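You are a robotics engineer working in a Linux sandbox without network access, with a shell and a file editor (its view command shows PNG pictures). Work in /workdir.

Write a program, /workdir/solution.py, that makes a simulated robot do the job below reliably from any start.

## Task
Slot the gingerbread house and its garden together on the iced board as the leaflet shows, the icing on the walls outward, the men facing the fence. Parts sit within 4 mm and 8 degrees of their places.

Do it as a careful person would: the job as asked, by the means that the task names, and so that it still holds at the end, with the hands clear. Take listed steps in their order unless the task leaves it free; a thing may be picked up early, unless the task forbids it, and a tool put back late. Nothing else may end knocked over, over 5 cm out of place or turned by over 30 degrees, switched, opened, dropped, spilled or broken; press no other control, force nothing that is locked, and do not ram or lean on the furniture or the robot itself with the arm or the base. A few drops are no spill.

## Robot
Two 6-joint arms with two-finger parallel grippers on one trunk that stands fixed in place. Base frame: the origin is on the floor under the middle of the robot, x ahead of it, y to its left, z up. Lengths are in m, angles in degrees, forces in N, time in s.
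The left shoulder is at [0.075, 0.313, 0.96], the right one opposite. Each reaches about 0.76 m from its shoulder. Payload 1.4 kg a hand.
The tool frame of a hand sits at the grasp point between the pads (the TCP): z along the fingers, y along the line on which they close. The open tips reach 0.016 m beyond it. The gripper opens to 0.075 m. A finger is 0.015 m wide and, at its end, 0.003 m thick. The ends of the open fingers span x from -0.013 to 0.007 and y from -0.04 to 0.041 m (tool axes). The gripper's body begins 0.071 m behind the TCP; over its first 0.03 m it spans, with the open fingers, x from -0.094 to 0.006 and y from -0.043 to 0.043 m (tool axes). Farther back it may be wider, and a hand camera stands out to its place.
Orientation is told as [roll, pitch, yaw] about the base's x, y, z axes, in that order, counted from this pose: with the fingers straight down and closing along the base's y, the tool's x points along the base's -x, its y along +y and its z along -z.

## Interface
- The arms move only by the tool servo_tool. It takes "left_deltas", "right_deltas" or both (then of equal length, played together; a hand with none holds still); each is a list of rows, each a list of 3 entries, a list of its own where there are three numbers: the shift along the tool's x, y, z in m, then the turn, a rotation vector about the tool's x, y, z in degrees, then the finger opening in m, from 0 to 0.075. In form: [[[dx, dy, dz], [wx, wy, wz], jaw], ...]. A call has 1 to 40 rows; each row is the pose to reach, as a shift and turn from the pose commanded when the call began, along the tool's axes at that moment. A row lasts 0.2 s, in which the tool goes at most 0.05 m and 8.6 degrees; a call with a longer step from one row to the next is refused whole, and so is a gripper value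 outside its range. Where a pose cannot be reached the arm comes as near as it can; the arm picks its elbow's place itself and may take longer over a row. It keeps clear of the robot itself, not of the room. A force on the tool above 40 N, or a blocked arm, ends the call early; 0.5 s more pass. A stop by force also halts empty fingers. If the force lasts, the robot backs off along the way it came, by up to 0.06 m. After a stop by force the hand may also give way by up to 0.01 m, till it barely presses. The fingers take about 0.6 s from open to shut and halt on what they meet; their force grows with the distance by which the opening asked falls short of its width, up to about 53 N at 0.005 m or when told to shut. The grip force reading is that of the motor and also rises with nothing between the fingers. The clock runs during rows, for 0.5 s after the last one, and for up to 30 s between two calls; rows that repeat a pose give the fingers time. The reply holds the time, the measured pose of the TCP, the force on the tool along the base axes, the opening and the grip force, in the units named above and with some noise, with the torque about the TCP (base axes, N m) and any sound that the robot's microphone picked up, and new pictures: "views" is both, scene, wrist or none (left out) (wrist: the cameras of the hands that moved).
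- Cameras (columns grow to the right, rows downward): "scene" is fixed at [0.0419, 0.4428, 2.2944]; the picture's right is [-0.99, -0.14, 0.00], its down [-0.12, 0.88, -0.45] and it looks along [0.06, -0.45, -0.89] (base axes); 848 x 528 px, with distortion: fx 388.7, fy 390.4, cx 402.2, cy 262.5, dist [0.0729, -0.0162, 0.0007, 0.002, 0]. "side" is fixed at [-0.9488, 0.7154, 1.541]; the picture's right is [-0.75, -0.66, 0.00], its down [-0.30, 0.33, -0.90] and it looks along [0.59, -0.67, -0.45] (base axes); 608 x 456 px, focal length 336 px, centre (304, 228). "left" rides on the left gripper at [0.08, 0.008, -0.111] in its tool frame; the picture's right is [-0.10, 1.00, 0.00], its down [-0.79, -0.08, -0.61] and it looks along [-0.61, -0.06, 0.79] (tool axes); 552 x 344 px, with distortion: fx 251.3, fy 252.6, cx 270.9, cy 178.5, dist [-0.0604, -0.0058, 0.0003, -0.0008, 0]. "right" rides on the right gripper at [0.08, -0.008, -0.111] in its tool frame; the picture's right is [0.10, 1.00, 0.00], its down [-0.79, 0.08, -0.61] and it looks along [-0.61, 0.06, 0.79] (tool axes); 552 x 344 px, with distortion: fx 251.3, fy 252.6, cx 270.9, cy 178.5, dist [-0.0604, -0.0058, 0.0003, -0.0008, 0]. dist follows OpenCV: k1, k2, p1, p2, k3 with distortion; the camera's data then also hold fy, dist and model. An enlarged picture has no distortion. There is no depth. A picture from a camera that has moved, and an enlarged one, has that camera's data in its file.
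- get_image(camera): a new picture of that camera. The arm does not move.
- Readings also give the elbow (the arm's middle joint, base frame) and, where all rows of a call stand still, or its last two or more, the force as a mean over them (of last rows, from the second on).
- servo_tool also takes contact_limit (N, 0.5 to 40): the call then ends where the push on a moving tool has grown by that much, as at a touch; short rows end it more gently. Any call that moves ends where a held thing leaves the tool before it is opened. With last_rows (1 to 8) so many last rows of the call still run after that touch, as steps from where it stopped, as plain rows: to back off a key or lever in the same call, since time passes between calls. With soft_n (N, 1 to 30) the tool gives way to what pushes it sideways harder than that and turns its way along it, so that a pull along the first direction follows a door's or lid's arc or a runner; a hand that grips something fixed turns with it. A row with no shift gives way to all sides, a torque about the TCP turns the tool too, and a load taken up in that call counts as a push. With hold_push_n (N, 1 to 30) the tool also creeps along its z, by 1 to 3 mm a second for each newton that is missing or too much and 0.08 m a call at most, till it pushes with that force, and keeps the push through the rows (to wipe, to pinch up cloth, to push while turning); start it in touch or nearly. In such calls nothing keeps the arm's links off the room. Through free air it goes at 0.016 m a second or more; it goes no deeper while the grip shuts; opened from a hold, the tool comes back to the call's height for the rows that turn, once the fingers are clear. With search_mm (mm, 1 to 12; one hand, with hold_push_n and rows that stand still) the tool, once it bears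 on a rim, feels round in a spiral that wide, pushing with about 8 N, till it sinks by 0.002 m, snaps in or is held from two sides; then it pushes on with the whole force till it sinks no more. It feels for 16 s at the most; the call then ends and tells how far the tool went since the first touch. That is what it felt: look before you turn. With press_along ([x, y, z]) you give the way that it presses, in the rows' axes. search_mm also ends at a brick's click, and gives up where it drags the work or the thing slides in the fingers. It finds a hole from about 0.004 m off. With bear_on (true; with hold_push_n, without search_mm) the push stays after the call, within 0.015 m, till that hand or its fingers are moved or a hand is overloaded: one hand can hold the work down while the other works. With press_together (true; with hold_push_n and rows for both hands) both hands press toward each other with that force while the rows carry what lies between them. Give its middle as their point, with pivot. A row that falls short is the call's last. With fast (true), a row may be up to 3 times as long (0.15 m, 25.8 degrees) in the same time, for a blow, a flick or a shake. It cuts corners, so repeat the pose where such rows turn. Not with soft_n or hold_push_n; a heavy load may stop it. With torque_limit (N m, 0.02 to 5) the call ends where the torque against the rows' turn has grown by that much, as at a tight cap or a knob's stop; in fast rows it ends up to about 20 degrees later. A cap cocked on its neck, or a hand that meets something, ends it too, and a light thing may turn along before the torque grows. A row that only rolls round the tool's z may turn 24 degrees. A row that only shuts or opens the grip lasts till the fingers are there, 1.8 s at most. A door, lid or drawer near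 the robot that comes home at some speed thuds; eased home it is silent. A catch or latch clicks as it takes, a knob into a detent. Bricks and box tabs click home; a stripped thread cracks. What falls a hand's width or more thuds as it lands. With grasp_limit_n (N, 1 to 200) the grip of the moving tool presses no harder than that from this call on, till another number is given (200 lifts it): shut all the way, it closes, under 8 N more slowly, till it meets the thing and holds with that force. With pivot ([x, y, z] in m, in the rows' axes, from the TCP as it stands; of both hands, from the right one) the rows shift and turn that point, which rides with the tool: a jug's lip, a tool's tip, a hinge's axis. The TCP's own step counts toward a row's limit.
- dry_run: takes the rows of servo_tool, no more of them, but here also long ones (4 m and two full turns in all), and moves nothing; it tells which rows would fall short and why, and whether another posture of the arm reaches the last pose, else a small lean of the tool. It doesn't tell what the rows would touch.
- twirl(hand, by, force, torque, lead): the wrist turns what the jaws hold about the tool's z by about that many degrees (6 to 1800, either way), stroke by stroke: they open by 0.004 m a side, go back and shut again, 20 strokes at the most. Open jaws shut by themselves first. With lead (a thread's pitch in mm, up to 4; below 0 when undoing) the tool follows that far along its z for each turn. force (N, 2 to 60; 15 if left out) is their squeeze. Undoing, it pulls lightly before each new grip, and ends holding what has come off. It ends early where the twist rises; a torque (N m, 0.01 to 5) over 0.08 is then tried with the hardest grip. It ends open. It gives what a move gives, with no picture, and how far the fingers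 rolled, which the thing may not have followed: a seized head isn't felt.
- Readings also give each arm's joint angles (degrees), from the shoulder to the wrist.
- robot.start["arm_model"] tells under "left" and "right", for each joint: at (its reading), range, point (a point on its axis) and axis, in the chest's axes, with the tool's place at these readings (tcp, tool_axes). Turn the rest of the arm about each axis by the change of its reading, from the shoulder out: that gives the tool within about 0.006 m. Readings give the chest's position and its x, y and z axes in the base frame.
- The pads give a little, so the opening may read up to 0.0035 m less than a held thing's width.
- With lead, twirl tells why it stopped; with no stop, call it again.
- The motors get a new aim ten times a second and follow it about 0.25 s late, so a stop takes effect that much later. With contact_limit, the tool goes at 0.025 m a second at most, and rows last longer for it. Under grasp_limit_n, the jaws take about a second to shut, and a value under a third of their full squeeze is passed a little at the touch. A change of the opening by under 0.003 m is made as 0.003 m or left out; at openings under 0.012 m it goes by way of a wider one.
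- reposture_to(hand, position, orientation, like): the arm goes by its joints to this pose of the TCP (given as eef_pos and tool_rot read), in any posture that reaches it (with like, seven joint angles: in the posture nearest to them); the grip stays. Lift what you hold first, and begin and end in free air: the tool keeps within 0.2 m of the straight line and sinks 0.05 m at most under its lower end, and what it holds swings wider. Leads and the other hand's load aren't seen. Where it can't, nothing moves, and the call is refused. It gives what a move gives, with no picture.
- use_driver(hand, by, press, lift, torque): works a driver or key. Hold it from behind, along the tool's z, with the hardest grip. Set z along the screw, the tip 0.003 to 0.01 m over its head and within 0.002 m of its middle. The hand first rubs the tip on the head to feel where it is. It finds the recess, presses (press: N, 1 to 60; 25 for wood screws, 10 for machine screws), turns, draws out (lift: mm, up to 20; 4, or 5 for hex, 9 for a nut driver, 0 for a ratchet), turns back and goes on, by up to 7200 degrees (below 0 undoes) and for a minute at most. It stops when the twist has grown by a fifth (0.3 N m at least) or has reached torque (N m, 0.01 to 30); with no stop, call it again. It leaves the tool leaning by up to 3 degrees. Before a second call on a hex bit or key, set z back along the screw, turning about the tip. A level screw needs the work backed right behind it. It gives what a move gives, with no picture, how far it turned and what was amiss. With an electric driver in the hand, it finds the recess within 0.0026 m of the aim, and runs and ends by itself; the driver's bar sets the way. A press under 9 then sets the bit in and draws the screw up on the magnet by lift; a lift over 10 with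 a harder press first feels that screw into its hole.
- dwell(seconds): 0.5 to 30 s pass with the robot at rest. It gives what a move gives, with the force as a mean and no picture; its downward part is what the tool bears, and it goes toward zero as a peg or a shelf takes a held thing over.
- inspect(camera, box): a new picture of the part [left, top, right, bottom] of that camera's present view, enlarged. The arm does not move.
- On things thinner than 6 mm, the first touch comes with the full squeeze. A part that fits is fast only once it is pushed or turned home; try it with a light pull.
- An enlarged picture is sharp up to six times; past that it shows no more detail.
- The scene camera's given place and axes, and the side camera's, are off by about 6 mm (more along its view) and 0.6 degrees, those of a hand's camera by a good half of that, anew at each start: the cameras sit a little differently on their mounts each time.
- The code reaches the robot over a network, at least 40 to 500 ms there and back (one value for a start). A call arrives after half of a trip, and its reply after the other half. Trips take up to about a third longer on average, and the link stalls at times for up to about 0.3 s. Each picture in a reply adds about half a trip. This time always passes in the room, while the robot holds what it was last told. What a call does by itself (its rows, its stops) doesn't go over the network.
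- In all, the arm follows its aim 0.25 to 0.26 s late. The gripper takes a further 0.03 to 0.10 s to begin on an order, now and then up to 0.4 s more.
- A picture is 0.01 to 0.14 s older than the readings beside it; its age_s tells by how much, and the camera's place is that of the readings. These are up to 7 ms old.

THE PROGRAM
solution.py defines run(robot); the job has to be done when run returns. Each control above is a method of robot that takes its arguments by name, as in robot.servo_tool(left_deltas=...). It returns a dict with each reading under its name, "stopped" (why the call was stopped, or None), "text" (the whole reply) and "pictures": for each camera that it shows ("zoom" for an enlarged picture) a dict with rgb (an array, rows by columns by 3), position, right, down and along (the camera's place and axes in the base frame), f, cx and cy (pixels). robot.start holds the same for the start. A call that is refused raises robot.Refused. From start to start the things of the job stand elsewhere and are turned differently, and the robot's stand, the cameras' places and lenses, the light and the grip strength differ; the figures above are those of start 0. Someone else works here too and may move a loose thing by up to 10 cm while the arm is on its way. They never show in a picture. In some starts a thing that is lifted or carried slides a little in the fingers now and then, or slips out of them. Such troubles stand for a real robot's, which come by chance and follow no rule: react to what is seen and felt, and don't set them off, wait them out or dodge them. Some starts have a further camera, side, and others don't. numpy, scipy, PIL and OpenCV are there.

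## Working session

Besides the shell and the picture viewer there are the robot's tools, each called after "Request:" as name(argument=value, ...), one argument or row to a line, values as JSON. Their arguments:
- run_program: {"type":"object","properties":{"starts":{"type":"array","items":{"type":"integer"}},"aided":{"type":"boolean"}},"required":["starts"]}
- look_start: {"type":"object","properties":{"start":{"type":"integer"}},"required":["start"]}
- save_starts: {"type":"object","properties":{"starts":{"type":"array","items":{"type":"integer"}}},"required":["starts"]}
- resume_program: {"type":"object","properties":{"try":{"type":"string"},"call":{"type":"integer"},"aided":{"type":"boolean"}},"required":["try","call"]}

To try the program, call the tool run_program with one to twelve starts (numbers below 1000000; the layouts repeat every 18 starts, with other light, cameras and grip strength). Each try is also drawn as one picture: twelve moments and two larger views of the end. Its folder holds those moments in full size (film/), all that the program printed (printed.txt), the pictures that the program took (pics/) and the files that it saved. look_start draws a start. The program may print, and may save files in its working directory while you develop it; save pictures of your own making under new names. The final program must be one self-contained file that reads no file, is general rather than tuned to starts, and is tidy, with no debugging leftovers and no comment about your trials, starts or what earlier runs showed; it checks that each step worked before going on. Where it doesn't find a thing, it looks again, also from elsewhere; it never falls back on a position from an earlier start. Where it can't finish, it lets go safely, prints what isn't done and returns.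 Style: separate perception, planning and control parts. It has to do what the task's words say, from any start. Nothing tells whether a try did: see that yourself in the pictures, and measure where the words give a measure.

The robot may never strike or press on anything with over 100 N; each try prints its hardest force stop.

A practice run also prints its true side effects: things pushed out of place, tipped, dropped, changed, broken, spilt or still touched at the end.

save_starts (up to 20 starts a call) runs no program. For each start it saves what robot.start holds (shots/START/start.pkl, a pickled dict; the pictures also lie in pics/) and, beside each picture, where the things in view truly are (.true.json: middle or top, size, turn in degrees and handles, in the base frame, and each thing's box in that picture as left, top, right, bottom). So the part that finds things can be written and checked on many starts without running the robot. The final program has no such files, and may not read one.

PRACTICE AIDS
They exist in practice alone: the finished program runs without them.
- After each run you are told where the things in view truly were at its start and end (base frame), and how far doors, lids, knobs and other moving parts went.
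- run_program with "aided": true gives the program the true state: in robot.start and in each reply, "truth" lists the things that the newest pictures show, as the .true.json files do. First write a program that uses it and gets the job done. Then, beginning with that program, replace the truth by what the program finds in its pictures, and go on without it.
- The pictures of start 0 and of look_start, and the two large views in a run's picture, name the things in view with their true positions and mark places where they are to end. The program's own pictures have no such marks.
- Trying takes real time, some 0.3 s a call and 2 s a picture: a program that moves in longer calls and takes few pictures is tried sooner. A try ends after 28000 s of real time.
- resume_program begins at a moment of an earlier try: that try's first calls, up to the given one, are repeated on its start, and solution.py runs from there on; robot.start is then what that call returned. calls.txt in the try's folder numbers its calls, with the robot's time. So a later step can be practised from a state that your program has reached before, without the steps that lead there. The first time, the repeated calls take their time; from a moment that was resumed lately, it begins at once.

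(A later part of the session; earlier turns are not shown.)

```bash
cd /workdir; cat src/c_perception.py
```

```text
# ======================================================================================
# Perception
# ======================================================================================

def rising(value, low, high):
    return np.clip((value - low) / (high - low), 0, 1)


def colour_share(rgb, colour):
    """How much (0 to 1) white-balanced pixels look like a colour of the kit."""
    red, green, blue = (np.log(rgb[..., k] + 6) for k in range(3))
    warm, yellow = red - green, green - blue
    if colour == GINGER:
        return rising(warm, 0.3, 0.46) * rising(yellow, 0.15, 0.35)
    if colour == RED:
        return rising(warm, 0.5, 0.8) * rising(-yellow, -0.35, -0.15)
    if colour == STRIPE:
        return rising(warm - 2 * np.maximum(yellow, 0), 0.13, 0.33)
    if colour == GREEN:
        return rising(-warm, 0.05, 0.3) * rising(yellow, 0.0, 0.2)
    if colour == WOOD:
        return rising(-warm, -0.3, -0.2) * rising(yellow, 0.1, 0.2)
    if colour == BLACK:
        return rising(-green, -np.log(110), -np.log(70)) * rising(-np.abs(red - blue), -0.5, -0.25)
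    if colour == CANDY:
        return rising(-yellow, -0.24, -0.12) * rising(red, np.log(60), np.log(90)) * rising(warm, -0.2, -0.1)
    return rising(-np.abs(red - blue), -0.32, -0.18) * rising(green, np.log(80), np.log(120))


class Picture:
    """One image with its lens. `camera` is a frame on a hand, with x to the right, y down and z along the view."""

    def __init__(self, data, camera, balance=(1.0, 1.0, 1.0)):
        self.camera, self.left_out = camera, [camera.parent]
        self.rgb = np.asarray(data["rgb"], np.float32) * np.asarray(balance, np.float32)
        self.height, self.width = self.rgb.shape[:2]
        self.focal = np.array([data["f"], data.get("fy", data["f"])])
        self.centre = np.array([data["cx"], data["cy"]])
        self.dist = np.array(data.get("dist", np.zeros(5)))
        self.blocked = np.zeros((self.height, self.width), np.uint8)
        self._shares = {}

    @property
    def eye(self):
        return self.camera.world[:3, 3]

    def pixels(self, local):
        """Pixels of points given in the camera's frame; far outside the picture if they are not in front."""
        flat = local[..., :2] / np.maximum(local[..., 2:], 1e-3)
        x, y = flat[..., 0], flat[..., 1]
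        k1, k2, p1, p2, k3 = self.dist
        r = np.minimum(x * x + y * y, 2.5)
        gain = 1 + r * (k1 + r * (k2 + r * k3))
        bent = np.stack([x * gain + 2 * p1 * x * y + p2 * (r + 2 * x * x),
                         y * gain + 2 * p2 * x * y + p1 * (r + 2 * y * y)], -1)
        return np.where((r < 2.5)[..., None], self.centre + self.focal * bent, -1e4)

    def project(self, points):
        return self.pixels(apply(inverse(self.camera.world), points))

    def shows(self, pixels, border=3):
        inside = ((pixels > border) & (pixels < np.array([self.width, self.height]) - border)).all(-1)
        columns, rows = np.moveaxis(np.where(inside[..., None], pixels, 0).astype(int), -1, 0)
        return inside & (self.blocked[rows, columns] == 0)

    def hides(self, points, scene):
        return hidden(self.eye, points, [body for body in scene if body not in self.left_out])

    def block(self, hand, opening):
        """Leave out what the gripper's body hides and, if their opening is given, what the fingers hide."""
        front = FINGER_FRONT * MM
        outlines = [[(front, y * MM, z * MM) for y, z in ((-66, -59), (66, -59), (66, -100), (-66, -100))]]
        for side, shape in FINGERS.items() if opening is not None else ():
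            face, pad = (prism.starts for prism in shape.prisms)
            outlines += [[(front, y + side * opening / 2, z) for y, z in face],
                         [(x, side * opening / 2, z) for x, z in pad]]
        self.blocked = self._mask(apply(hand.world, outline) for outline in outlines)

    def _mask(self, outlines):
        """The pixels that lie in or just beside some outlines."""
        mask, width = np.zeros_like(self.blocked), 2 * int(self.focal[0] / 110) + 1
        for ring in outlines:
            pixels = self.project(np.linspace(ring, np.roll(ring, -1, 0), 6, axis=1).reshape(-1, 3))
            if (pixels[:, 0] > -1e4).any():
                cv2.fillPoly(mask, [pixels[pixels[:, 0] > -1e4].astype(np.int32)], 1)
        return cv2.dilate(mask, np.ones((width, width), np.uint8))

    def without(self, bodies):
        """The picture with all that these bodies cover left out."""
        rest = copy.copy(self)
        rest.blocked = self.blocked | self._mask(
            apply(body.world, np.insert(prism.rings[0], 2, level, axis=1) @ prism.axes)
            for body in bodies for prism in body.shape.prisms for level in np.arange(prism.low, prism.high, 3.4 * MM))
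        return rest

    def kept(self, frame, hands):
        """The picture for use after the hands have moved on: its camera stays where it is now in a frame."""
        still = copy.copy(self)
        still.camera, still.left_out = Body("camera", None, self.camera.world), hands
        still.camera.hang_on(frame)
        return still

    def sample(self, image, pixels):
        """Values of an image of this picture's size at a two-dimensional array of pixels."""
        return cv2.remap(image, (pixels - 0.5).astype(np.float32), None, cv2.INTER_LINEAR,
                         borderMode=cv2.BORDER_REPLICATE)

    def share(self, colour, blur=0.0):
        """A map of where a colour is; candy is where red and white are close together."""
        if (colour, blur) not in self._shares:
            if blur:
                image = cv2.GaussianBlur(self.share(colour), (0, 0), blur)
            elif colour == CANDY:
                red, white = (self.share(each, self.focal[0] / 90) for each in (STRIPE, WHITE))
                image = np.minimum(5 * red, 2.5 * white).clip(max=1)
            else:
                image = colour_share(self.rgb, colour).astype(np.float32)
            self._shares[colour, blur] = image
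        return self._shares[colour, blur]


class Contour:
    """The points of a body's edges that a picture should show, and the picture's edges found beside them.

    Distances in the picture count in `grain`s: a pixel, or half a millimetre on the body where that is more.
    """

    def __init__(self, picture, body, scene, spacing=4.0):
        self.picture, self.body = picture, body
        shape = body.shape
        to_camera = inverse(picture.camera.world) @ body.world
        eye = inverse(to_camera)[:3, 3]
        self.grain = max(1.0, 0.5 * MM * picture.focal[0] / max(np.linalg.norm(eye - shape.middle), 0.05))
        view = unit(eye - shape.points)
        facing = np.c_[dot(view, shape.first), dot(view, shape.second)]
        slab = np.isin(shape.colours, (WHITE, WOOD))
        outline = (facing[:, 0] > 0) != (facing[:, 1] > 0)
        crease = (facing > 0.12).all(1) & (dot(shape.first, shape.second) < 0.8) & (shape.colours != CANDY)
        wanted = np.where(slab, (shape.first[:, 2] > 0.9) & (outline | shape.in_hole), outline | crease)

        local = apply(to_camera, shape.points)
        pixels = picture.pixels(local)
        tangent = (picture.pixels(local + shape.along @ to_camera[:3, :3].T * 1e-4) - pixels) / 1e-4
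        scale = np.linalg.norm(tangent, axis=1) / self.grain
        off_corner = np.where(shape.pitch < 2 * shape.to_corner, 1.5, 0.5)
        wanted &= picture.shows(pixels) & (shape.to_corner * scale > off_corner)
        walked = np.cumsum(shape.pitch * scale * wanted / np.where(slab & ~shape.in_hole, 2, 1)) // spacing
        index = np.flatnonzero(wanted & (np.diff(walked, prepend=-1) > 0))

        outward = unit(shape.first[index] + shape.second[index])
        lifted = apply(body.world, shape.points[index] + outward * 0.3 * MM)
        index = index[~picture.hides(lifted, scene)]

        self.points, self.colours = shape.points[index], shape.colours[index]
        self.slab, self.crease = slab[index], (crease & ~slab)[index]
        self.normals = unit(tangent[index][:, ::-1] * [1, -1])
        outward = np.where(self.slab[:, None], shape.second[index], shape.first[index] + shape.second[index])
        beside = picture.pixels(local[index] + outward @ to_camera[:3, :3].T * 1e-4) - pixels[index]
        self.normals *= np.where(dot(beside, self.normals) < 0, -1, 1)[:, None]
        self.found = pixels[index]
        self.strength = np.zeros(len(index))
        self.plain = np.zeros(len(index), bool)

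    def pixels(self):
        return self.picture.project(apply(self.body.world, self.points))

    def misfit(self):
        """Grains by which each found edge lies outside its point."""
        return dot(self.found - self.pixels(), self.normals) / self.grain

    def match(self, reach):
        """Look along each point's normal, up to `reach` grains, for the edge that looks like it."""
        if not len(self.points):
            return
        picture, pixels, reach = self.picture, self.pixels(), round(reach * self.grain)
        offsets = np.arange(-reach - 3, reach + 3.1, 0.5)
        line = pixels[:, None] + self.normals[:, None] * offsets[:, None]
        side = self.normals[:, None, ::-1] * [1, -1]
        profile = sum(picture.sample(picture.rgb, line + side * k) for k in (-1, 0, 1)) / 3
        change = (profile[:, 4:-8] + profile[:, 5:-7] - profile[:, 7:-5] - profile[:, 8:-4]) / 2
        inner, outer = profile[:, 2:-10], profile[:, 10:-2]
        offsets = offsets[6:-6]
        size = np.where(self.slab[:, None], np.maximum(change.mean(2), 0), np.linalg.norm(change, axis=2) / 1.7)
        likeness = np.zeros_like(size)
        for colour in np.unique(self.colours):
            rows = self.colours == colour
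            inside, outside = colour_share(inner[rows], colour), colour_share(outer[rows], colour)
            likeness[rows] = np.where(self.slab[rows, None], 0.4 + 0.6 * inside,
                                      np.where(self.crease[rows, None], 0.6 * inside * outside,
                                               inside * (1 - 0.6 * outside)))
            self.plain[rows] = np.minimum(inside, outside).min(1) > 0.5
        level = np.maximum(inner, outer).mean(2) + 25
        score = likeness * np.tanh(size / level / 0.2) * np.exp(-0.5 * (offsets / reach) ** 2)
        peak = np.zeros(size.shape, bool)
        peak[:, 1:-1] = (size[:, 1:-1] > size[:, :-2]) & (size[:, 1:-1] >= size[:, 2:]) & (size[:, 1:-1] > 3)
        score = np.where(peak & picture.shows(line[:, 6:-6], 1), score, 0)
        rows, best = np.arange(len(score)), np.clip(score.argmax(1), 1, len(offsets) - 2)
        before, at, after = (size[rows, best + k] for k in (-1, 0, 1))
        fine = np.clip(0.5 * (before - after) / np.minimum(before - 2 * at + after, -1e-6), -0.5, 0.5)
        self.found = pixels + self.normals * (offsets[best] + 0.5 * fine)[:, None]
        self.strength = rising(score[rows, best], 0.04, 0.4)

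    def tally(self):
        """How many points of the outline lie on an edge of the right look, and how many should. A miss counts
        for less where the body's own colour lies on both sides; loose candy without stripes does not count."""
        hits = ((self.strength > 0.1) & (np.abs(self.misfit()) < 1.3))[~self.crease]
        wanted = np.where(self.plain[~self.crease] & ~hits, 0.4, 1).sum()
        if hits.any() and self.colours[0] == CANDY and self.body.seat is None:
            inside = self.pixels() - 2 * self.grain * self.normals
            hits = hits * rising(self.picture.sample(self.picture.share(STRIPE), inside[None]).mean(), 0.04, 0.15)
        return np.array([hits.sum(), wanted])


def hidden(eye, points, scene):
    """Whether some body of the scene lies between the eye and each point."""
    covered = np.zeros(len(points), bool)
    for body in scene if len(points) else ():
        back = inverse(body.world)
        local_eye, local = apply(back, eye), apply(back, points)
        for prism in body.shape.prisms:
            covered |= prism.hides(local_eye, local)
    return covered


def set_poses(poses):
    for node, local in poses.items():
        node.local = local


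class Fit:
    """The poses of frames, each within its spread, at which the edges of bodies lie on the edges in pictures.

    `free` maps each frame that may move to its six standard deviations, in its own axes. The frames are expected
    where they are, and the fit begins there, unless `expected` and `start` give other poses. They stay unmoved.
    """

    def __init__(self, pictures, bodies, free, scene, start=(), expected=(), reaches=(8, 5, 3, 2)):
        self.free, before = list(free), {node: node.local for node in free}
        self.expected = before | dict(expected)
        self.stiffness = np.concatenate([np.maximum(free[node], 1e-7) ** -2.0 for node in self.free])
        set_poses(dict(start))
        for number, reach in enumerate(reaches):
            if number % 2 == 0:
                self.contours = [Contour(picture, body, scene) for picture in pictures for body in bodies]
            for contour in self.contours:
                contour.match(reach)
            for _ in range(3):
                self._step(reach / 4)
        self.tallies = {body: sum(each.tally() for each in self.contours if each.body is body) for body in bodies}
        self.poses, self.score = {node: node.local for node in free}, self.quality()
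        set_poses(before)

    def adopt(self, *nodes):
        set_poses({node: self.poses[node] for node in nodes or self.free})

    def quality(self, *bodies):
        """The share of the outline of these bodies, or of all, that lies on edges; less if little of it shows."""
        hits, points = sum(self.tallies[body] for body in bodies or self.tallies)
        return hits / (points + 5)

    def _step(self, tolerance):
        strain = np.concatenate([gap(self.expected[node], node.local) for node in self.free])
        matrix, vector = np.diag(self.stiffness), -self.stiffness * strain
        for contour in self.contours:
            if len(contour.points):
                misfit, slopes = contour.misfit(), self._slopes(contour)
                weights = contour.strength / (1 + (misfit / tolerance) ** 2) ** 2 / (2 * tolerance) ** 2
                matrix += slopes.T @ (slopes * weights[:, None])
                vector += slopes.T @ (weights * misfit)
        self.covariance = np.linalg.inv(matrix)
        for node, step in zip(self.free, (self.covariance @ vector).reshape(-1, 6)):
            node.local = node.local @ from_step(step)

    def _slopes(self, contour):
        """Grains that each point moves along its normal for a unit step of each free frame."""
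        camera = contour.picture.camera
        points = apply(contour.body.world, contour.points)
        local = apply(inverse(camera.world), points)
        pull = contour.normals * contour.picture.focal / local[:, 2:] / contour.grain
        pull = np.c_[pull, -dot(pull, local[:, :2]) / local[:, 2]] @ camera.world[:3, :3].T
        slopes = np.zeros((len(points), 6 * len(self.free)))
        for k, node in enumerate(self.free):
            sign = int(contour.body.hangs_on(node)) - int(camera.hangs_on(node))
            if sign:
                T = node.world
                slopes[:, 6 * k:6 * k + 6] = sign * np.c_[pull @ T[:3, :3],
                                                          np.cross(points - T[:3, 3], pull) @ T[:3, :3]]
        return slopes


def best_of(fits):
    return max(fits, key=lambda fit: fit.score, default=None)


def steps_to_poses(steps):
    T = np.zeros((len(steps), 4, 4))
    T[:, :3, :3], T[:, :3, 3], T[:, 3, 3] = Rotation.from_rotvec(steps[:, 3:]).as_matrix(), steps[:, :3], 1
    return T


class Search:
    """Rough places of a frame that carries bodies, found by trying many poses on blurred colour maps."""

    def __init__(self, picture, root, bodies, scene, count=160):
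        self.picture, self.root = picture, root
        eye, rows = picture.eye, []
        for body in bodies:
            shape, T = body.shape, body.world
            view = unit(apply(inverse(T), eye) - shape.points)
            slab = np.isin(shape.colours, (WHITE, WOOD))
            outline = (dot(view, shape.first) > 0) != (dot(view, shape.second) > 0)
            index = np.flatnonzero(np.where(slab, shape.first[:, 2] > 0.9, outline))[::3]
            across = unit(np.cross(shape.along[index], view[index]))
            across *= np.sign(dot(across, shape.first[index] + shape.second[index]))[:, None]
            outward = np.where(slab[index, None], shape.second[index], across) @ T[:3, :3].T
            points = apply(T, shape.points[index])
            free = ~picture.hides(points + outward * 0.5 * MM, scene)
            rows.append(np.c_[points, outward, shape.colours[index]][free])
        rows = np.vstack(rows)
        rows = rows[np.linspace(0, len(rows) - 1, min(count, len(rows))).astype(int)]
        back = inverse(root.world)
        self.points, self.outward = apply(back, rows[:, :3]), rows[:, 3:6] @ back[:3, :3].T
        self.colours = rows[:, 6].astype(int)
        self.metres_per_pixel = np.linalg.norm(rows[:, :3] - eye, axis=1).mean() / picture.focal[0] if len(rows) else 1

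    def score(self, to_camera, size):
        """For each pose of the root in the camera's frame, the mean step in colour across the outline."""
        picture, total = self.picture, 0
        blur = round(size / self.metres_per_pixel * 1.4) / 2
        to_camera = to_camera.astype(np.float32)
        for colour in np.unique(self.colours):
            rows = self.colours == colour
            pair = np.vstack([self.points[rows] + k * size * self.outward[rows] for k in (-1, 1)]).astype(np.float32)
            pixels = picture.pixels(pair @ to_camera[:, :3, :3].transpose(0, 2, 1) + to_camera[:, None, :3, 3])
            inside, outside = np.split(picture.sample(picture.share(colour, blur), pixels), 2, axis=1)
            total = total + ((inside - outside) * np.logical_and(*np.split(picture.shows(pixels), 2, axis=1))).sum(1)
        return total / max(len(self.points), 1)

    def scan(self, reach, turns, size, keep):
        """The best few distinct (score, pose) of the root within `reach` of where it is, turned about z by `turns`."""
        offsets = np.arange(-reach, reach + 1e-6, size)
        x, y = (grid.ravel() for grid in np.meshgrid(offsets, offsets))
        steps = [np.c_[x, y, np.zeros((len(x), 3)), np.full(len(x), turn)] for turn in turns]
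        seen = inverse(self.picture.camera.world) @ self.root.world
        scores = np.concatenate([self.score(seen @ steps_to_poses(step), size) for step in steps])
        steps, best = np.vstack(steps), []
        while len(best) < keep and scores.max() > 0:
            step = steps[scores.argmax()]
            best.append((scores.max(), self.root.local @ from_step(step)))
            off = steps - step
            scores[(np.hypot(off[:, 0], off[:, 1]) < 3.1 * size) & (np.abs(wrap(off[:, 5])) < 25 * DEG)] = 0
        return best

    def refine(self, free, sizes):
        """Poses of the frames in `free`, each within its spread, with the best score nearby. Sizes are in mm."""
        nodes, scale = list(free), np.concatenate(list(free.values()))
        camera, random = self.picture.camera, np.random.default_rng(0)
        mean, cloud = np.zeros(len(scale)), np.eye(len(scale))
        for size in np.repeat(sizes, 3) * MM:
            trials = np.vstack([mean, mean + random.standard_normal((300, len(cloud))) @ cloud])
            root, eye = self.root.world, camera.world
            for node, steps in zip(nodes, np.split(trials * scale, len(nodes), axis=1)):
                change = node.world @ steps_to_poses(steps) @ inverse(node.world)
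                root = change @ root if self.root.hangs_on(node) else root
                eye = change @ eye if camera.hangs_on(node) else eye
            scores = self.score(np.linalg.inv(eye) @ root, size) - 0.002 * dot(trials, trials)
            elite = trials[np.argsort(-scores)[:25]]
            cloud = (elite - (0.6 * elite.mean(0) + 0.4 * mean)) * 1.1 / np.sqrt(len(elite))
            mean = elite.mean(0)
        return {node: node.local @ from_step(step) for node, step in zip(nodes, np.split(mean * scale, len(nodes)))}
```

```bash
cd /workdir; awk '$1>=640' runs/033_start14/log.txt | grep -v -E '^ *[0-9]+ +(choose_view|push|line|track|set_jaw|> grasp|carry) ' | cut -c1-165 | head -110
```

```text
  640   examine right door gable 0.54 [-1.5 2.0 -3.1 -1.7 -1.2 -1.4] OFF #70 
  640   > straighten door gable
  640       grip right std score 13.9 lean 15 open 31 (False,)
  646      refit_seated right door gable False 0.40 [-0.3 -0.2 -2.3 -5.1 -0.7 -0.7] #71 
  650      examine right door gable 0.58 [-1.4 0.6 -1.1 0.4 -1.1 -2.1] sits #72 
  661     set_straight  [-0.7 -0.4 0.2 0.5 -0.1 -0.2] 
  665   straighten door gable done (1.2s)
  665  advance door gable open (4.0s)
  665  > advance door gable
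  669   examine right door gable 0.64 [-0.3 2.9 -1.9 -2.1 0.2 -0.0] OFF #73 
  673   examine right door gable 0.46 [-0.4 0.1 -0.3 -0.1 -0.2 -1.6] sits #74 
  673   > straighten door gable
  673       grip right std score 15.3 lean 5 open 31 (False,)
  679      refit_seated right door gable False 0.37 [-0.5 0.7 -1.8 -2.1 0.2 -0.0] #75 
  684      examine right door gable 0.62 [-0.1 2.8 -2.2 -2.2 -0.1 -0.1] OFF #76 
  688      examine right door gable 0.56 [1.0 1.5 -2.1 -1.2 0.2 0.8] sits #77 
  702     set_straight  [0.0 -0.0 -0.0 0.0 -0.1 0.1] 
  706   straighten door gable done (2.2s)
  706  advance door gable open (3.9s)
  706  > advance door gable
  710   examine right door gable 0.62 [-0.9 0.8 -0.5 -0.7 -0.6 -2.3] sits #78 
  710  advance door gable checked (0.9s)
  710  > advance window gable
  714   examine right window gable 0.89 [0.0 -0.7 0.1 -0.0 0.1 0.1] sits #79 
  714  advance window gable checked (0.9s)
  714  > advance left wall
  714   > carry left wall board
  726     align left right left wall board True 0.84 hold [-1.0 0.1 -1.2 -0.1 4.8 0.2] [-0.3 -0.1 -0.5 -0.7 -0.6 -2.3] [-0.4 -0.7 0.1 -0.1 0.0 0.2] #80 #81 
  726    > work_home 
  740     enter  False corner [ 0.3  2.4 35. ] aim [-1.3  0.6] 
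  753    work_home  False 
  754      find left board False 0.77,0.77,0.77,0.78,0.80,0.80,0.17 0.374 -0.019 -73.8 [-3.   0.8  0.6  2.9 -2.2  5.8] #82 (0.8s)
  754    align left right left wall board True 0.82 hold [-1.3 -0.3 -1.2 0.2 4.9 0.6] [-0.3 -0.1 -0.5 -0.7 -0.6 -2.3] [-0.4 -0.7 0.1 -0.1 0.0 0.2] #83 #84 (1.4s)
  754    lies_home  False [-3.8 1.6 14.0 0.2 -0.5 -0.6] 
  754  PRINT left wall: it does not go all the way in
  760  > advance door gable
  767   examine right door gable 0.54 [-0.0 14.4 -3.1 -14.5 -0.0 0.8] OFF #85 
  770   examine right door gable 0.57 [-0.6 14.1 -1.9 -11.9 -0.4 2.4] OFF #86 
  774   examine right door gable 0.52 [-1.4 12.8 -0.8 -12.9 -0.8 -2.5] OFF #87 
  774   > straighten door gable
  774       grip right std score 11.2 lean 35 open 31 (False,)
  781      refit_seated right door gable True 0.46 [0.1 1.1 -0.6 -10.6 -0.4 2.3]  
  784  PRINT door gable: the fingers have met something
  786  > advance door gable
  791   examine right door gable 0.50 [0.9 7.4 0.2 -6.4 0.6 -1.3] OFF #88 
  794   examine right door gable 0.54 [0.4 13.2 -2.6 -12.7 -0.2 -0.3] OFF #89 
  798   examine right door gable 0.54 [-0.0 12.8 -2.6 -12.9 -0.8 -0.2] OFF #90 
  798   > straighten door gable
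  798       grip right std score 11.9 lean 30 open 31 (False,)
  802      refit_seated right door gable True 0.70 [0.9 -1.2 -1.0 -11.6 -0.7 -0.2]  
  814     set_straight  [-0.4 1.1 -0.2 0.1 0.0 -0.0] 
  818   straighten door gable done 
  818  advance door gable open (3.0s)
  818  > advance door gable
  823   examine right door gable 0.55 [-1.9 1.2 -0.8 -1.3 -0.9 -2.3] sits #91 
  827   examine right door gable 0.52 [0.1 4.6 -1.6 -4.2 0.4 1.3] OFF #92 
  830   examine right door gable 0.49 [-0.3 1.6 -2.7 -1.4 -0.9 -1.0] OFF #93 
  830  advance door gable checked (2.7s)
  830  > advance window gable
  836   examine right window gable 0.89 [0.7 -8.0 -0.2 7.9 0.0 -0.1] OFF #94 
  839   examine right window gable 0.89 [1.0 -7.6 0.2 8.0 0.1 -0.0] OFF #95 
  839   > straighten window gable
  839       grip right std score 10.2 lean 45 open 31 (False,)
  846      refit_seated right window gable True 0.77 [0.9 1.1 0.8 7.8 -0.0 -0.0]  
  857     set_straight  [0.6 1.4 0.6 0.2 0.0 0.2] 
  862   straighten window gable done 
  862  advance window gable open (1.9s)
  862  > advance window gable
  864   examine right window gable 0.89 [0.2 -0.1 -0.3 0.3 -0.1 0.4] sits #96 
  864  advance window gable checked (0.8s)
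  864  > advance left wall
  864  PRINT left wall: no hand reaches its place
  866  > advance left wall
  866  PRINT left wall: no hand reaches its place
  868  > advance left wall
  868  PRINT left wall: no hand reaches its place
  869  > advance left wall
  869  PRINT left wall: no hand reaches its place
  870  > advance left wall
  870  PRINT left wall: no hand reaches its place
  871  > advance left wall
  871  PRINT left wall: no hand reaches its place
  872  > advance left wall
  872  PRINT left wall: no hand reaches its place
  873  > advance left wall
  873  PRINT left wall: no hand reaches its place
  874  > advance left wall
  874  PRINT left wall: no hand reaches its place
  876  > advance left wall
  876  PRINT left wall: no hand reaches its place
  877  > carry left wall left rack
  888      find left board False 0.74,0.74,0.74,0.72,0.19,0.58,0.14,0.14,0.13 0.373 -0.018 -73.8 [-3.1  0.7  0.7  2.8 -2.2  5.7] #97 (1.1s)
  888    align left right left wall board True 0.82 hold [0.3 0.1 4.2 -0.2 5.9 0.1] [-0.9 -0.2 -0.7 -1.3 -0.9 -2.3] [0.3 0.2 -0.2 0.2 -0.0 0.1] #98 #99 (1.8s)
  898    align left left wall left rack True 0.67 hold [0.2 -0.1 4.2 0.1 5.9 0.3] [-0.9 -0.2 -0.7 -1.3 -0.9 -2.3] [0.3 0.2 -0.2 0.2 -0.0 0.1] #100  
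  898   > work_home 
  912    enter  False corner [ 1.4  4.9 37.1] aim [0. 0.] 
  921   work_home  True 
  924    set_straight  [0.1 1.2 -0.0 -0.2 -0.0 0.3] 
  926    set_straight  [-0.1 1.1 0.1 -0.2 -0.0 0.3] 
  934  PRINT undone ['left wall', 'right wall', 'door', 'left roof', 'right roof', 'ridge stick', 'short tree', 'tall tree', 'left man', 'right man', 'left fence', '
  934  PRINT t 934 calls 409 real 1576 cpu 127 fitted: 1100000000000000
```

```bash
cd /workdir; cat runs/033_start14/printed.txt | cut -c1-150 | head -40; ls runs/033_start14 | sed -n 1,200p | tr '\n' ' ' | cut -c1-3000; cat sh.py
```

```text
board: the fingers have met something
door gable: the left arm stopped (stopped in row 7 (left hand): the held thing left the tool; the commanded pose is now the measured one)
left wall: it does not go in
left wall: it does not go all the way in
door gable: the fingers have met something
left wall: no hand reaches its place
left wall: no hand reaches its place
left wall: no hand reaches its place
left wall: no hand reaches its place
left wall: no hand reaches its place
left wall: no hand reaches its place
left wall: no hand reaches its place
left wall: no hand reaches its place
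left wall: no hand reaches its place
left wall: no hand reaches its place
undone ['left wall', 'right wall', 'door', 'left roof', 'right roof', 'ridge stick', 'short tree', 'tall tree', 'left man', 'right man', 'left fence',
t 934 calls 409 real 1576 cpu 127 fitted: 1100000000000000
calls.txt film film.png joints.pkl log.txt o_001_find.jpg o_002_find.jpg o_003_find.jpg o_004_find.jpg o_005_refit.jpg o_005_refit_z.jpg o_006_loose.jpg o_007_refit.jpg o_007_refit_z.jpg o_008_loose.jpg o_009_refit.jpg o_009_refit_z.jpg o_010_refit.jpg o_010_refit_z.jpg o_011_loose.jpg o_012_refit.jpg o_012_refit_z.jpg o_013_find.jpg o_014_refit.jpg o_014_refit_z.jpg o_015_loose.jpg o_016_refit.jpg o_016_refit_z.jpg o_017_refit.jpg o_017_refit_z.jpg o_018_align.jpg o_019_watch.jpg o_019_watch_z.jpg o_020_held.jpg o_021_align.jpg o_022_watch.jpg o_022_watch_z.jpg o_023_align.jpg o_024_exam.jpg o_024_exam_z.jpg o_025_exam.jpg o_025_exam_z.jpg o_026_exam.jpg o_026_exam_z.jpg o_027_exam.jpg o_027_exam_z.jpg o_028_find.jpg o_029_exam.jpg o_029_exam_z.jpg o_030_refit.jpg o_031_exam.jpg o_031_exam_z.jpg o_032_exam.jpg o_032_exam_z.jpg o_033_find.jpg o_034_exam.jpg o_034_exam_z.jpg o_035_exam.jpg o_035_exam_z.jpg o_036_find.jpg o_037_exam.jpg o_037_exam_z.jpg o_038_find.jpg o_039_refit.jpg o_040_exam.jpg o_040_exam_z.jpg o_041_exam.jpg o_041_exam_z.jpg o_042_exam.jpg o_042_exam_z.jpg o_043_exam.jpg o_043_exam_z.jpg o_044_exam.jpg o_044_exam_z.jpg o_045_refit.jpg o_046_exam.jpg o_046_exam_z.jpg o_047_exam.jpg o_047_exam_z.jpg o_048_exam.jpg o_048_exam_z.jpg o_049_exam.jpg o_049_exam_z.jpg o_050_exam.jpg o_050_exam_z.jpg o_051_refit.jpg o_052_exam.jpg o_052_exam_z.jpg o_053_find.jpg o_054_exam.jpg o_054_exam_z.jpg o_055_exam.jpg o_055_exam_z.jpg o_056_exam.jpg o_056_exam_z.jpg o_057_exam.jpg o_057_exam_z.jpg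 o_058_align.jpg o_059_watch.jpg o_059_watch_z.jpg o_060_align.jpg o_061_exam.jpg o_061_exam_z.jpg o_062_align.jpg o_063_watch.jpg o_063_watch_z.jpg o_064_exam.jpg o_064_exam_z.jpg o_065_exam.jpg o_065_exam_z.jpg o_066_exam.jpg o_066_exam_z.jpg o_067_find.jpg o_068_exam.jpg o_068_exam_z.jpg o_069_exam.jpg o_069_exam_z.jpg o_070_exam.jpg o_070_exam_z.jpg o_071_refit.jpg o_072_exam.jpg o_072_exam_z.jpg o_073_exam.jpg o_073_exam_z.jpg o_074_exam.jpg o_074_exam_z.jpg o_075_refit.jpg o_076_exam.jpg o_076_exam_z.jpg o_077_exam.jpg o_077_exam_z.jpg o_078_exam.jpg o_078_exam_z.jpg o_079_exam.jpg o_079_exam_z.jpg o_080_align.jpg o_081_watch.jpg o_081_watch_z.jpg o_082_find.jpg o_083_align.jpg o_084_watch.jpg o_084_watch_z.jpg o_085_exam.jpg o_085_exam_z.jpg o_086_exam.jpg o_086_exam_z.jpg o_087_exam.jpg o_087_exam_z.jpg o_088_exam.jpg o_088_exam_z.jpg o_089_exam.jpg o_089_exam_z.jpg o_090_exam.jpg o_090_exam_z.jpg o_091_exam.jpg o_091_exam_z.jpg o_092_exam.jpg o_092_exam_z.jpg o_093_exam.jpg o_093_exam_z.jpg o_094_exam.jpg o_094_exam_z.jpg o_095_exam.jpg o_095_exam_z.jpg o_096_exam.jpg o_096_exam_z.jpg o_097_find.jpg o_098_align.jpg o_099_watch.jpg o_099_watch_z.jpg o_100_align.jpg pics printed.txt snaps.pkl solution.py 
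import sys,glob,cv2,numpy as np
run=sorted(glob.glob('/workdir/runs/%s*'%sys.argv[1].rstrip('/')))[0]; fs=[]
for n in sys.argv[2:]:
    fs+=sorted(glob.glob(run+'/o_%03d_*.jpg'%int(n))) if n.isdigit() else sorted(glob.glob(run+'/'+n))
cols=1 if len(fs)==1 else 2 if len(fs)<=4 else 3; w={1:1104,2:800,3:552}[cols]
ims=[cv2.resize(cv2.imread(f),(w,int(w*.623)),interpolation=cv2.INTER_AREA) for f in fs]
for i,f in zip(ims,fs): cv2.putText(i,f.split('/')[-1][:-4],(4,16),0,.5,(0,255,255),1)
while len(ims)%cols: ims.append(ims[0]*0)
cv2.imwrite('/workdir/v/a.png',np.vstack([np.hstack(ims[r:r+cols]) for r in range(0,len(ims),cols)]))
```

```bash
cd /workdir; python sh.py 033_start14 'o_07[89]_exam*' 
```

```text
(no output)
```

View /workdir/v/a.png

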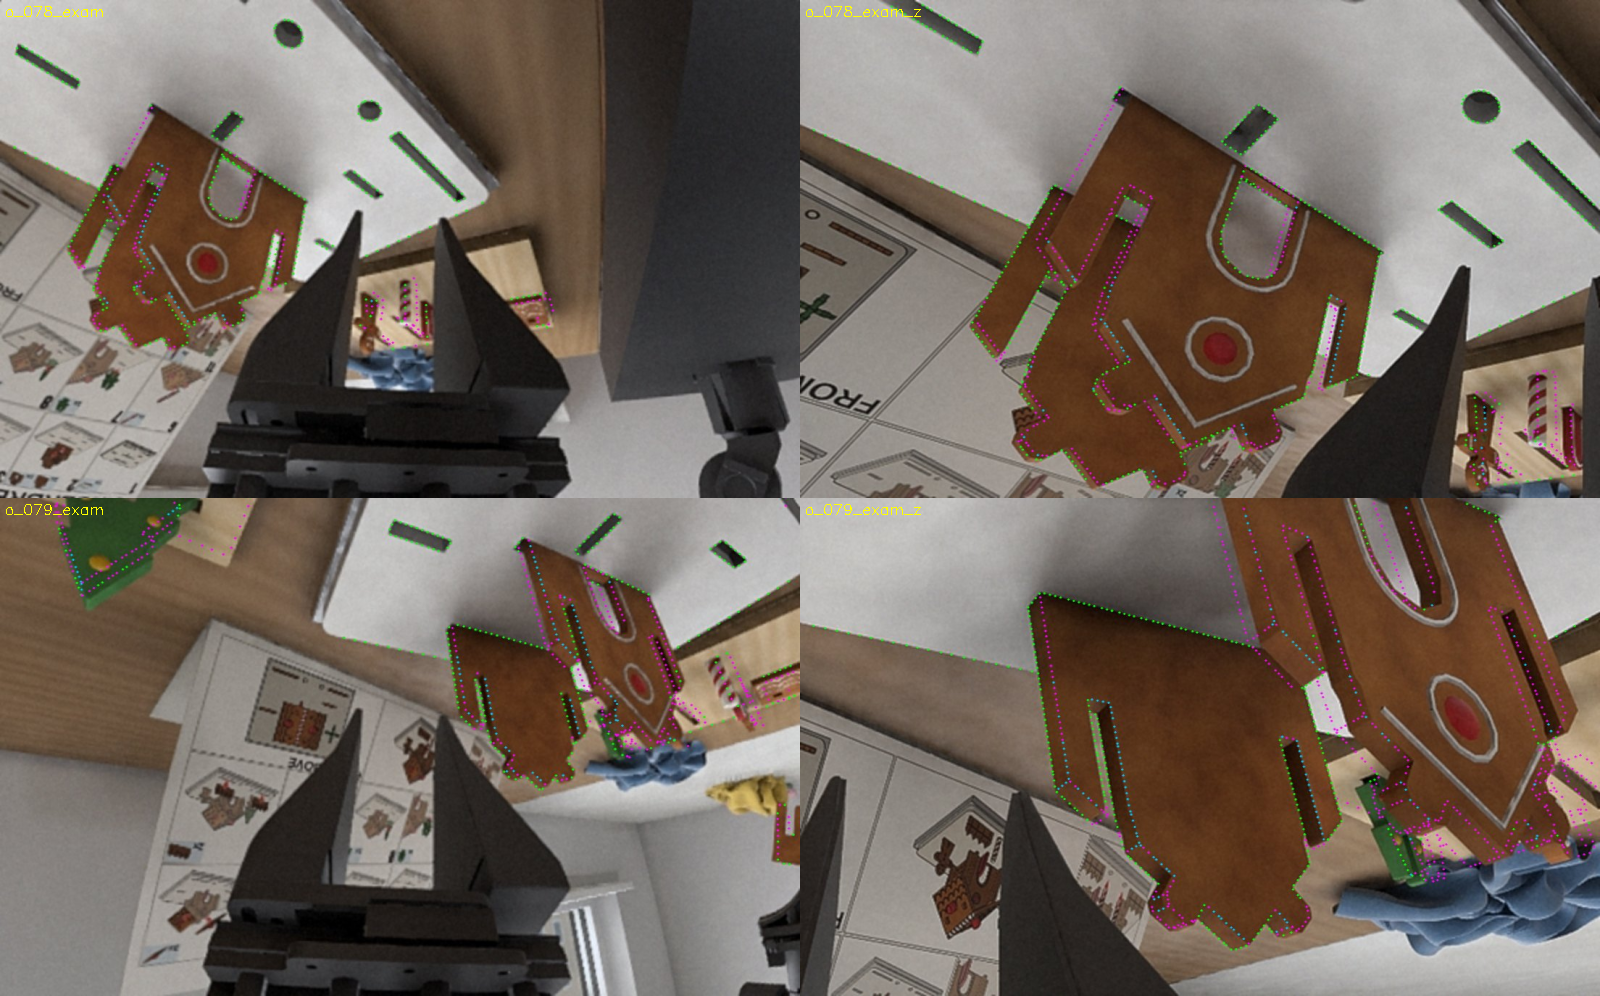

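```bash
cd /workdir; awk '$1>=100 && $1<=420' runs/033_start14/log.txt | grep -v -E '^ *[0-9]+ +(choose_view|push|line|track|> grasp|carry) ' | cut -c1-165 | head -90; cat exp/trace.py | head -120
```

```text
  107      refit_seated left door gable True 0.90 [0.0 0.1 -0.0 0.1 0.0 -0.0]  
  116       set_jaw  5.5 
  118      shut  5.2 
  121     TEXT ['stopped in row 7 (left hand): the held thing left the tool; the commanded pose is now the measured one']
  123  PRINT door gable: the left arm stopped (stopped in row 7 (left hand): the held thing left the tool; the commanded pose is now the measured one)
  126   set_jaw  15.9 
  126  > advance door gable
  126   > find door gable
  129     find left left rack False 0.70,0.69,0.70,0.70,0.32,0.22,0.67,0.32,0.18 0.440 0.338 -87.0 [-3.5 -1.5  2.6  2.8 -2.1  6. ] #13 (1.5s)
  129      _turned_round door gable True 
  129     refit_loose left door gable True 0.62,0.62,0.43,0.50,0.28,0.47,0.43,0.39,0.41,0.34,0.50,0.39,0.43,0.39,0.23,0.43,0.25,0.28,0.33,0.27,0.51,0.38,0.28,0.27,0.
  129    find_loose left door gable True  0.433 0.321 -79.7 z0.767 #15 (28.1s)
  163     _turned_round door gable False 
  163    refit_loose left door gable True 0.76 mid [494.8 335.2 755.8] yaw -79 up [ -2.2 -98.  -19.7] #16 
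  163   find door gable done (31.6s)
  163   > carry door gable board
  163       grip left edge8 score 13.3 lean 15 open 16 ()
  168       _turned_round door gable False 
  168      refit_loose left door gable True 0.64 mid [500.2 333.5 754.7] yaw -79 up [ -2.8 -98.1 -19.4] #17 
  178       set_jaw  10.9 
  181      shut  10.7 
  181    > hand_over left
  191     align left right door gable board True 0.55 hold [-0.1 0.1 -0.6 2.0 0.5 0.1]  #18 #19 
  191     choose_meeting left right std score -1.4 lean 0 open 31 (1.5s)
  205     refit_held right door gable 0.74 res [-1.4 1.9 -0.3 0.7 0.2 0.7] #20 
  216      set_jaw  5.5 
  219     shut  5.3 
  221     set_jaw  16.8 
  223    hand_over left done (2.7s)
  234     align right left door gable board True 0.60 hold [0.3 -0.3 1.6 -0.1 -0.3 -0.8]  #21 #22 
  243     align right door gable board True 0.86 hold [0.3 -0.5 1.6 -0.6 -0.3 -0.7]  #23  
  243    > work_home 
  250     enter  True corner [-1.7 -3.3  3.6] aim [0. 0.] 
  251    work_home  True 
  251     set_straight  [-0.1 -0.3 0.0 -0.0 -0.1 -0.2] 
  252     set_jaw  12.2 
  252     set_straight  [-0.5 -1.0 0.0 0.1 -0.1 -0.2] 
  254     set_jaw  31.2 
  266   examine left door gable 0.47 [1.2 1.8 -0.2 -1.4 1.3 2.1] sits #24 
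  269   examine left door gable 0.57 [0.9 2.0 -0.2 -1.9 0.8 0.1] OFF #25 
  272   examine left door gable 0.49 [0.1 1.9 -1.6 -1.2 1.2 0.2] sits #26 
  272   > straighten door gable
  272       grip left std score 14.7 lean 10 open 31 (False,)
  277      refit_seated left door gable True 0.63 [0.0 -0.1 -0.2 -0.5 0.9 -0.3]  
  284      set_jaw  12.3 
  285     set_straight  [0.7 -0.4 -0.1 0.1 0.1 0.0] 
  287     set_jaw  31.4 
  289   straighten door gable done 
  289  advance door gable open (39.9s)
  289  > advance door gable
  293   examine left door gable 0.60 [1.6 10.4 -1.7 -10.7 1.3 -0.4] OFF #27 
  297    find left board False 0.79,0.79,0.79,0.79,0.21,0.20,0.62,0.21,0.12 0.376 -0.019 -73.3 [-3.4  0.6  0.4  3.  -2.2  5.6] #28 (1.0s)
  297   examine left door gable 0.50 [-1.6 5.1 -1.3 -4.8 -1.3 -1.6] OFF #29 
  297   > straighten door gable
  297       grip left std score 13.1 lean 20 open 31 (False,)
  305      refit_seated left door gable False 0.31 [0.2 -1.2 -0.6 -10.7 1.3 -0.4] #30 
  310      examine left door gable 0.56 [0.4 8.7 -2.8 -6.7 0.7 -1.2] OFF #31 
  313      examine left door gable 0.39 [0.4 8.7 -2.8 -6.7 0.7 -1.2] OFF #32 
  318       find left board False 0.74,0.70,0.75,0.76,0.28,0.21,0.17,0.24,0.77 0.377 -0.020 -73.3 [-3.4  1.   0.2  3.  -2.2  5.6] #33 (1.0s)
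  318      examine left door gable 0.72 [-0.1 5.5 -1.8 -4.4 0.5 -0.1] OFF #34 
  330      set_jaw  13.5 
  333     set_straight  [0.1 1.2 -0.0 -0.1 0.1 -0.2] 
  334     set_jaw  30.5 
  337   straighten door gable done (4.3s)
  337  advance door gable open (7.4s)
  337  > advance door gable
  340   examine left door gable 0.66 [1.1 -8.4 -0.7 8.0 -0.1 -1.4] OFF #35 
  344    find left board False 0.77,0.75,0.76,0.77,0.21,0.19,0.78,0.76,0.13 0.376 -0.023 -73.2 [-3.4  0.9  0.5  2.8 -2.2  5.7] #36 (1.1s)
  344   examine left door gable 0.44 [-0.8 -4.4 0.6 3.6 -0.0 -2.0] OFF #37 
  344   > straighten door gable
  344       grip left std score 14.5 lean 10 open 31 (False,)
  349       find left board True 0.77,0.77,0.78,0.89,0.33,0.90,0.21 0.378 -0.019 -72.8 [-3.4  0.9  0.5  2.8 -2.2  5.7] #38 (0.7s)
  349      refit_seated left door gable False 0.22 [1.4 0.3 -0.1 8.0 -0.1 -1.4] #39 
  354      examine left door gable 0.60 [1.3 -6.4 -0.1 4.9 0.2 -2.6] OFF #40 
  356      examine left door gable 0.54 [1.1 -7.6 -2.9 5.4 0.7 -1.8] OFF #41 
  367      set_jaw  12.5 
  370     set_straight  [-0.0 -1.1 0.0 0.1 0.0 -0.0] 
  371     set_jaw  30.5 
  374   straighten door gable done (3.1s)
  374  advance door gable open (6.4s)
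  374  > advance door gable
  376   examine left door gable 0.48 [1.3 0.5 0.5 -0.3 0.5 2.2] sits #42 
  382   examine left door gable 0.50 [0.9 8.5 -2.3 -8.2 0.4 -0.9] OFF #43 
  385   examine left door gable 0.59 [-1.1 3.5 -1.4 -2.2 -0.5 -1.5] OFF #44 
  385   > straighten door gable
  385       grip left std score 14.7 lean 10 open 31 (False,)
  391      refit_seated left door gable False 0.32 [-0.6 1.1 -1.4 -2.2 -0.5 -1.5] #45 
  394      examine left door gable 0.52 [0.5 0.8 0.2 -1.0 -0.1 -2.5] sits #46 
  397      examine left door gable 0.49 [1.0 -1.6 -2.4 0.9 0.3 -2.8] OFF #47 
  400      examine left door gable 0.50 [1.2 -1.8 -1.1 1.0 0.3 -3.0] sits #48 


# ---------- development tracing (not part of the final file) ----------
import time, traceback, pickle, os
np.set_printoptions(precision=1, suppress=True, linewidth=200)
LOG = open('log.txt', 'w', buffering=1); DEV = dict(t=0, n=0, B=None, goal=None, calls=0, depth=0)
_print = print
def log(*a): _print('%5.0f' % DEV['t'], ' ' * DEV['depth'], *a, file=LOG)
def mmdeg(s): return '[%s]' % ' '.join('%.1f' % v for v in np.r_[s[:3] / MM, s[3:] / DEG])
def overlay(pic, contours, name, k=2):
    im = cv2.resize(np.clip(pic.rgb, 0, 255).astype('u1'), None, fx=k, fy=k, interpolation=cv2.INTER_CUBIC)
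    for c in contours:
        if c.picture is pic and len(c.points):
            for p, m, s, cr in zip(c.pixels(), c.misfit(), c.strength, c.crease):
                col = ((0, 200, 255) if cr else (0, 255, 0)) if s > 0.1 and abs(m) < 1.3 else (255, 0, 255)
                cv2.circle(im, (int((p[0] * k - .5) * 16), int((p[1] * k - .5) * 16)), 16, col, -1, cv2.LINE_AA, 4)
    cv2.imwrite('o_%s.jpg' % name, im[:, :, ::-1], [1, 85])
def traced(cls, name, after=None, before=None):
    f = getattr(cls, name)
    def g(self, *a, **k):
        names = ' '.join(x.name for x in a if hasattr(x, 'name'))
        if before: log('>', name, names); before(self, *a)
        t = time.process_time(); DEV['depth'] += 1
        try: r = f(self, *a, **k)
        finally: DEV['depth'] -= 1
        if after:
            s = after(self, r, *a)
            if s is not None: log(name, names, s, '(%.1fs)' % (time.process_time() - t) if time.process_time() - t > .6 else '')
        return r
    setattr(cls, name, g)
_fit_init = Fit.__init__
def fit_init(self, pictures, *a, **k): _fit_init(self, pictures, *a, **k); DEV['fit'] = self; self.pictures = pictures; self.pic_list = pictures
Fit.__init__ = fit_init
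_enl = Eyes.enlarged
def enlarged(self, arm, points): DEV['zoom'] = _enl(self, arm, points); return DEV['zoom']
Eyes.enlarged = enlarged
def shot(arm, tag, extra=()):
    DEV['n'] += 1; B = DEV['B']; scene = B.world.scene(); z = DEV.get('zoom')
    for pic, end in ((B.eyes.latest[arm], ''), (z, '_z')):
        if pic is None or pic.camera is not arm.camera: continue
        cs = [Contour(pic, b, scene) for b in scene if b.shape is not GRIPPER]
        for c in cs: c.match(3)
        overlay(pic, cs, '%03d_%s%s' % (DEV['n'], tag, end))
        if end: DEV['zoom'] = None
    return '#%d' % DEV['n']
def err(arm):
    if arm.load is None or DEV['goal'] is None: return None
    return mmdeg(gap(DEV['slab'].world @ DEV['goal'], arm.load.world))
def slabs(s): return '%.3f %.3f %.1f' % (*s.world[:2, 3], yaw_of(s.world) / DEG)
_read = Arm.read
import re
def read(self, reply):
    if reply is not DEV.get('reply') and 'text' in reply:
        odd = [l for l in reply['text'].splitlines() if not re.match(r'(time_s|left_|right_|chest|picture|(left|right) joints allow|$)', l)]
        if odd and DEV['B']: log('TEXT', odd)
    _read(self, reply); DEV['t'] = reply['time_s']; DEV['calls'] += 1; DEV['reply'] = reply
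Arm.read = read
traced(Eyes, '_fit_slab', lambda s, r, *a: DEV.setdefault('q', []).append('%.2f' % r.score))
traced(Eyes, '_fit_lying', lambda s, r, *a: DEV.setdefault('q', []).append('%.2f' % r[0]))
_best = best_of
def best_of(fits):
    f = _best(fits); DEV['best'] = f.score if f else 0; return f
def quals(): return ','.join(DEV.pop('q', []))
traced(Eyes, 'track', lambda s, r, arm, slab: '%s %s %s res %s' % (r, quals(), slabs(slab), mmdeg(to_step(arm.residual))) + ('' if r else shot(arm, 'track')))
traced(Eyes, 'find', lambda s, r, arm, slab, *a: '%s %s %s %s %s' % (r, quals(), slabs(slab), arm.offsets / DEG, shot(arm, 'find')))
traced(Eyes, 'find_loose', lambda s, r, arm, part, *a: '%s %s %s z%.3f %s' % (r, quals(), slabs(part), part.world[2, 3], shot(arm, 'loose')))
traced(Eyes, 'refit_loose', lambda s, r, arm, part, *a: '%s %s mid %s yaw %.0f up %s %s' % (r, quals(), part.middle / MM, yaw_of(part.world) / DEG, part.world[2, :3] * 100, shot(arm, 'refit')))
traced(Eyes, '_turned_round', lambda s, r, *a: '%s' % r)
traced(Eyes, 'refit_held', lambda s, r, arm, part: '%.2f res %s %s' % (DEV['best'], mmdeg(to_step(arm.residual)), shot(arm, 'held')))
traced(Eyes, 'refit_seated', lambda s, r, arm, part: '%s %.2f %s %s' % (r, DEV['fit'].score, mmdeg(gap(part.seat, part.local)), '' if r else shot(arm, 'refit')))
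traced(Eyes, 'examine', lambda s, r, arm, part: '%.2f %s %s %s' % (r, mmdeg(np.r_[part.misplacement()]), 'sits' if part.sits() else 'OFF', shot(arm, 'exam')))
traced(Eyes, 'align', lambda s, r, arm, w, part, *a: '%s %.2f hold %s %s %s %s' % (r, DEV['fit'].quality(part) if part in DEV['fit'].tallies else -1, mmdeg(to_step(arm.hold.local)), ' '.join(mmdeg(gap(p.seat, p.local)) for p in part.rests_on if p.fitted), shot(arm, 'align'), shot(w, 'watch') if w else ''))
traced(Seating, 'set_straight', lambda s, r, *a: mmdeg(gap(s.tool(s.height()), s.arm.tool.world)))
traced(Builder, 'advance', lambda s, r, p: 'checked' if p.checked else 'open', lambda s, *a: None)
traced(Builder, 'straighten', lambda s, r, *a: 'done', lambda s, p: DEV.update(goal=p.seat, slab=p.parent))
traced(Seating, 'sweep', lambda s, r, *a: s.offset() / MM, lambda s, *a: None)
traced(Seating, 'lies_home', lambda s, r: '%s %s' % (r, err(s.arm)))
traced(Seating, 'enter', lambda s, r: '%s corner %s aim %s' % (s.height() < 0.01, s.offset() / MM, s.aim[:2] / MM))
traced(Arm, 'push', lambda s, r, *a: err(s))
traced(Arm, 'line', lambda s, r, *a: err(s))
traced(Arm, 'shut', lambda s, r, *a: '%.1f' % (s.opening / MM))
traced(Arm, 'set_jaw', lambda s, r, *a: '%.1f' % (s.opening / MM))
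def pname(k, p): return 'std' if p is k.pinch else ('edge%d' if p.dip else 'face%d') % k.pinches.index(p)
def gname(part, r): return r and '%s %s score %.1f lean %.0f open %.0f' % (r.arm.name, pname(part.kind, r.pinch), r.score, np.arccos(min(1, -r.pose[:3, 2] @ r.pinch.way)) / DEG, r.opening / MM)
traced(Builder, 'grasp', None, lambda s, part, r, *a: log('  grip', gname(part, r), a))
traced(Planner, 'choose_meeting', lambda s, r, g, *a: gname(g.load, r[1]))
traced(Builder, 'hand_over', lambda s, r, *a: 'done', lambda s, *a: None)
traced(Builder, 'review', lambda s, r: [p.name for p in s.world.pending()], lambda s: None)
traced(Builder, 'find', lambda s, r, *a: 'done', lambda s, *a: None)
traced(Planner, 'choose_view', lambda s, r, *a: '')
traced(Seating, 'work_home', lambda s, r: r, lambda s: None)
traced(Builder, 'bring_over', lambda s, r, st: DEV.update(goal=st.goal, slab=st.slab))
traced(Builder, 'let_go', lambda s, r, *a: DEV.update(goal=None))
traced(Builder, 'recover', lambda s, r: DEV.update(goal=None))
traced(Builder, 'carry', lambda s, r, *a: 'done', lambda s, *a: None)
traced(Builder, 'slide', lambda s, r, slab, way: slabs(slab), lambda s, slab, way: log('  from', slabs(slab), 'to', way[-1][:2, 3] * 1e3))
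traced(Planner, 'choose_handle', lambda s, r, *a: '%s %s lean %.0f n %d' % (r.arm.name, r.pose[:3, 3] * 1e3, np.arcsin(r.pose[2, 0]) / DEG, r.count))
def print(*a): _print(*a); log('PRINT', *a)
SN = open('snaps.pkl', 'wb')
class Counted:
    def __init__(s, r): s.r, s.n, s.start, s.Refused = r, 0, r.start, r.Refused
    def __getattr__(s, name):
        def f(**k):
            s.n += 1; r = getattr(s.r, name)(**k)
            if name in ('get_image', 'inspect'): DEV['pic'] = s.n; snap('pic', call=s.n, cam=k['camera'], zoom=name == 'inspect')
            return r
        return f
def snap(tag, **k): pickle.dump(dict(tag=tag, t=DEV['t'], n=DEV['n'], at=DEV['B'].eyes.robot.n, s=snap_take(DEV['B']), **k), SN); SN.flush()
traced(Builder, 'grasp', None, lambda s, part, *a: snap('pick', part=part.name))
def run(robot):
    robot = Counted(robot); B = DEV['B'] = Builder(robot); t0 = time.time()
    try: main(B)
    except Exception: log(traceback.format_exc()); print(traceback.format_exc().splitlines()[-1])
    print('t %.0f calls %d real %.0f cpu %.0f' % (DEV['t'], DEV['calls'], time.time() - t0, time.process_time()), 'fitted:', ''.join('0?1'[int(p.fitted) + int(p.fitted and p not in B.world.pending())] for p in B.world.parts))
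def main(B):
    undone = B.build(); B.tidy_up(); print('undone', [p.name for p in undone])
JL = []
_follow = Arm.follow
def follow(self, path, free=False):
    m0 = self.motors.copy(); j0 = self.joints.copy(); _follow(self, path, free)
```

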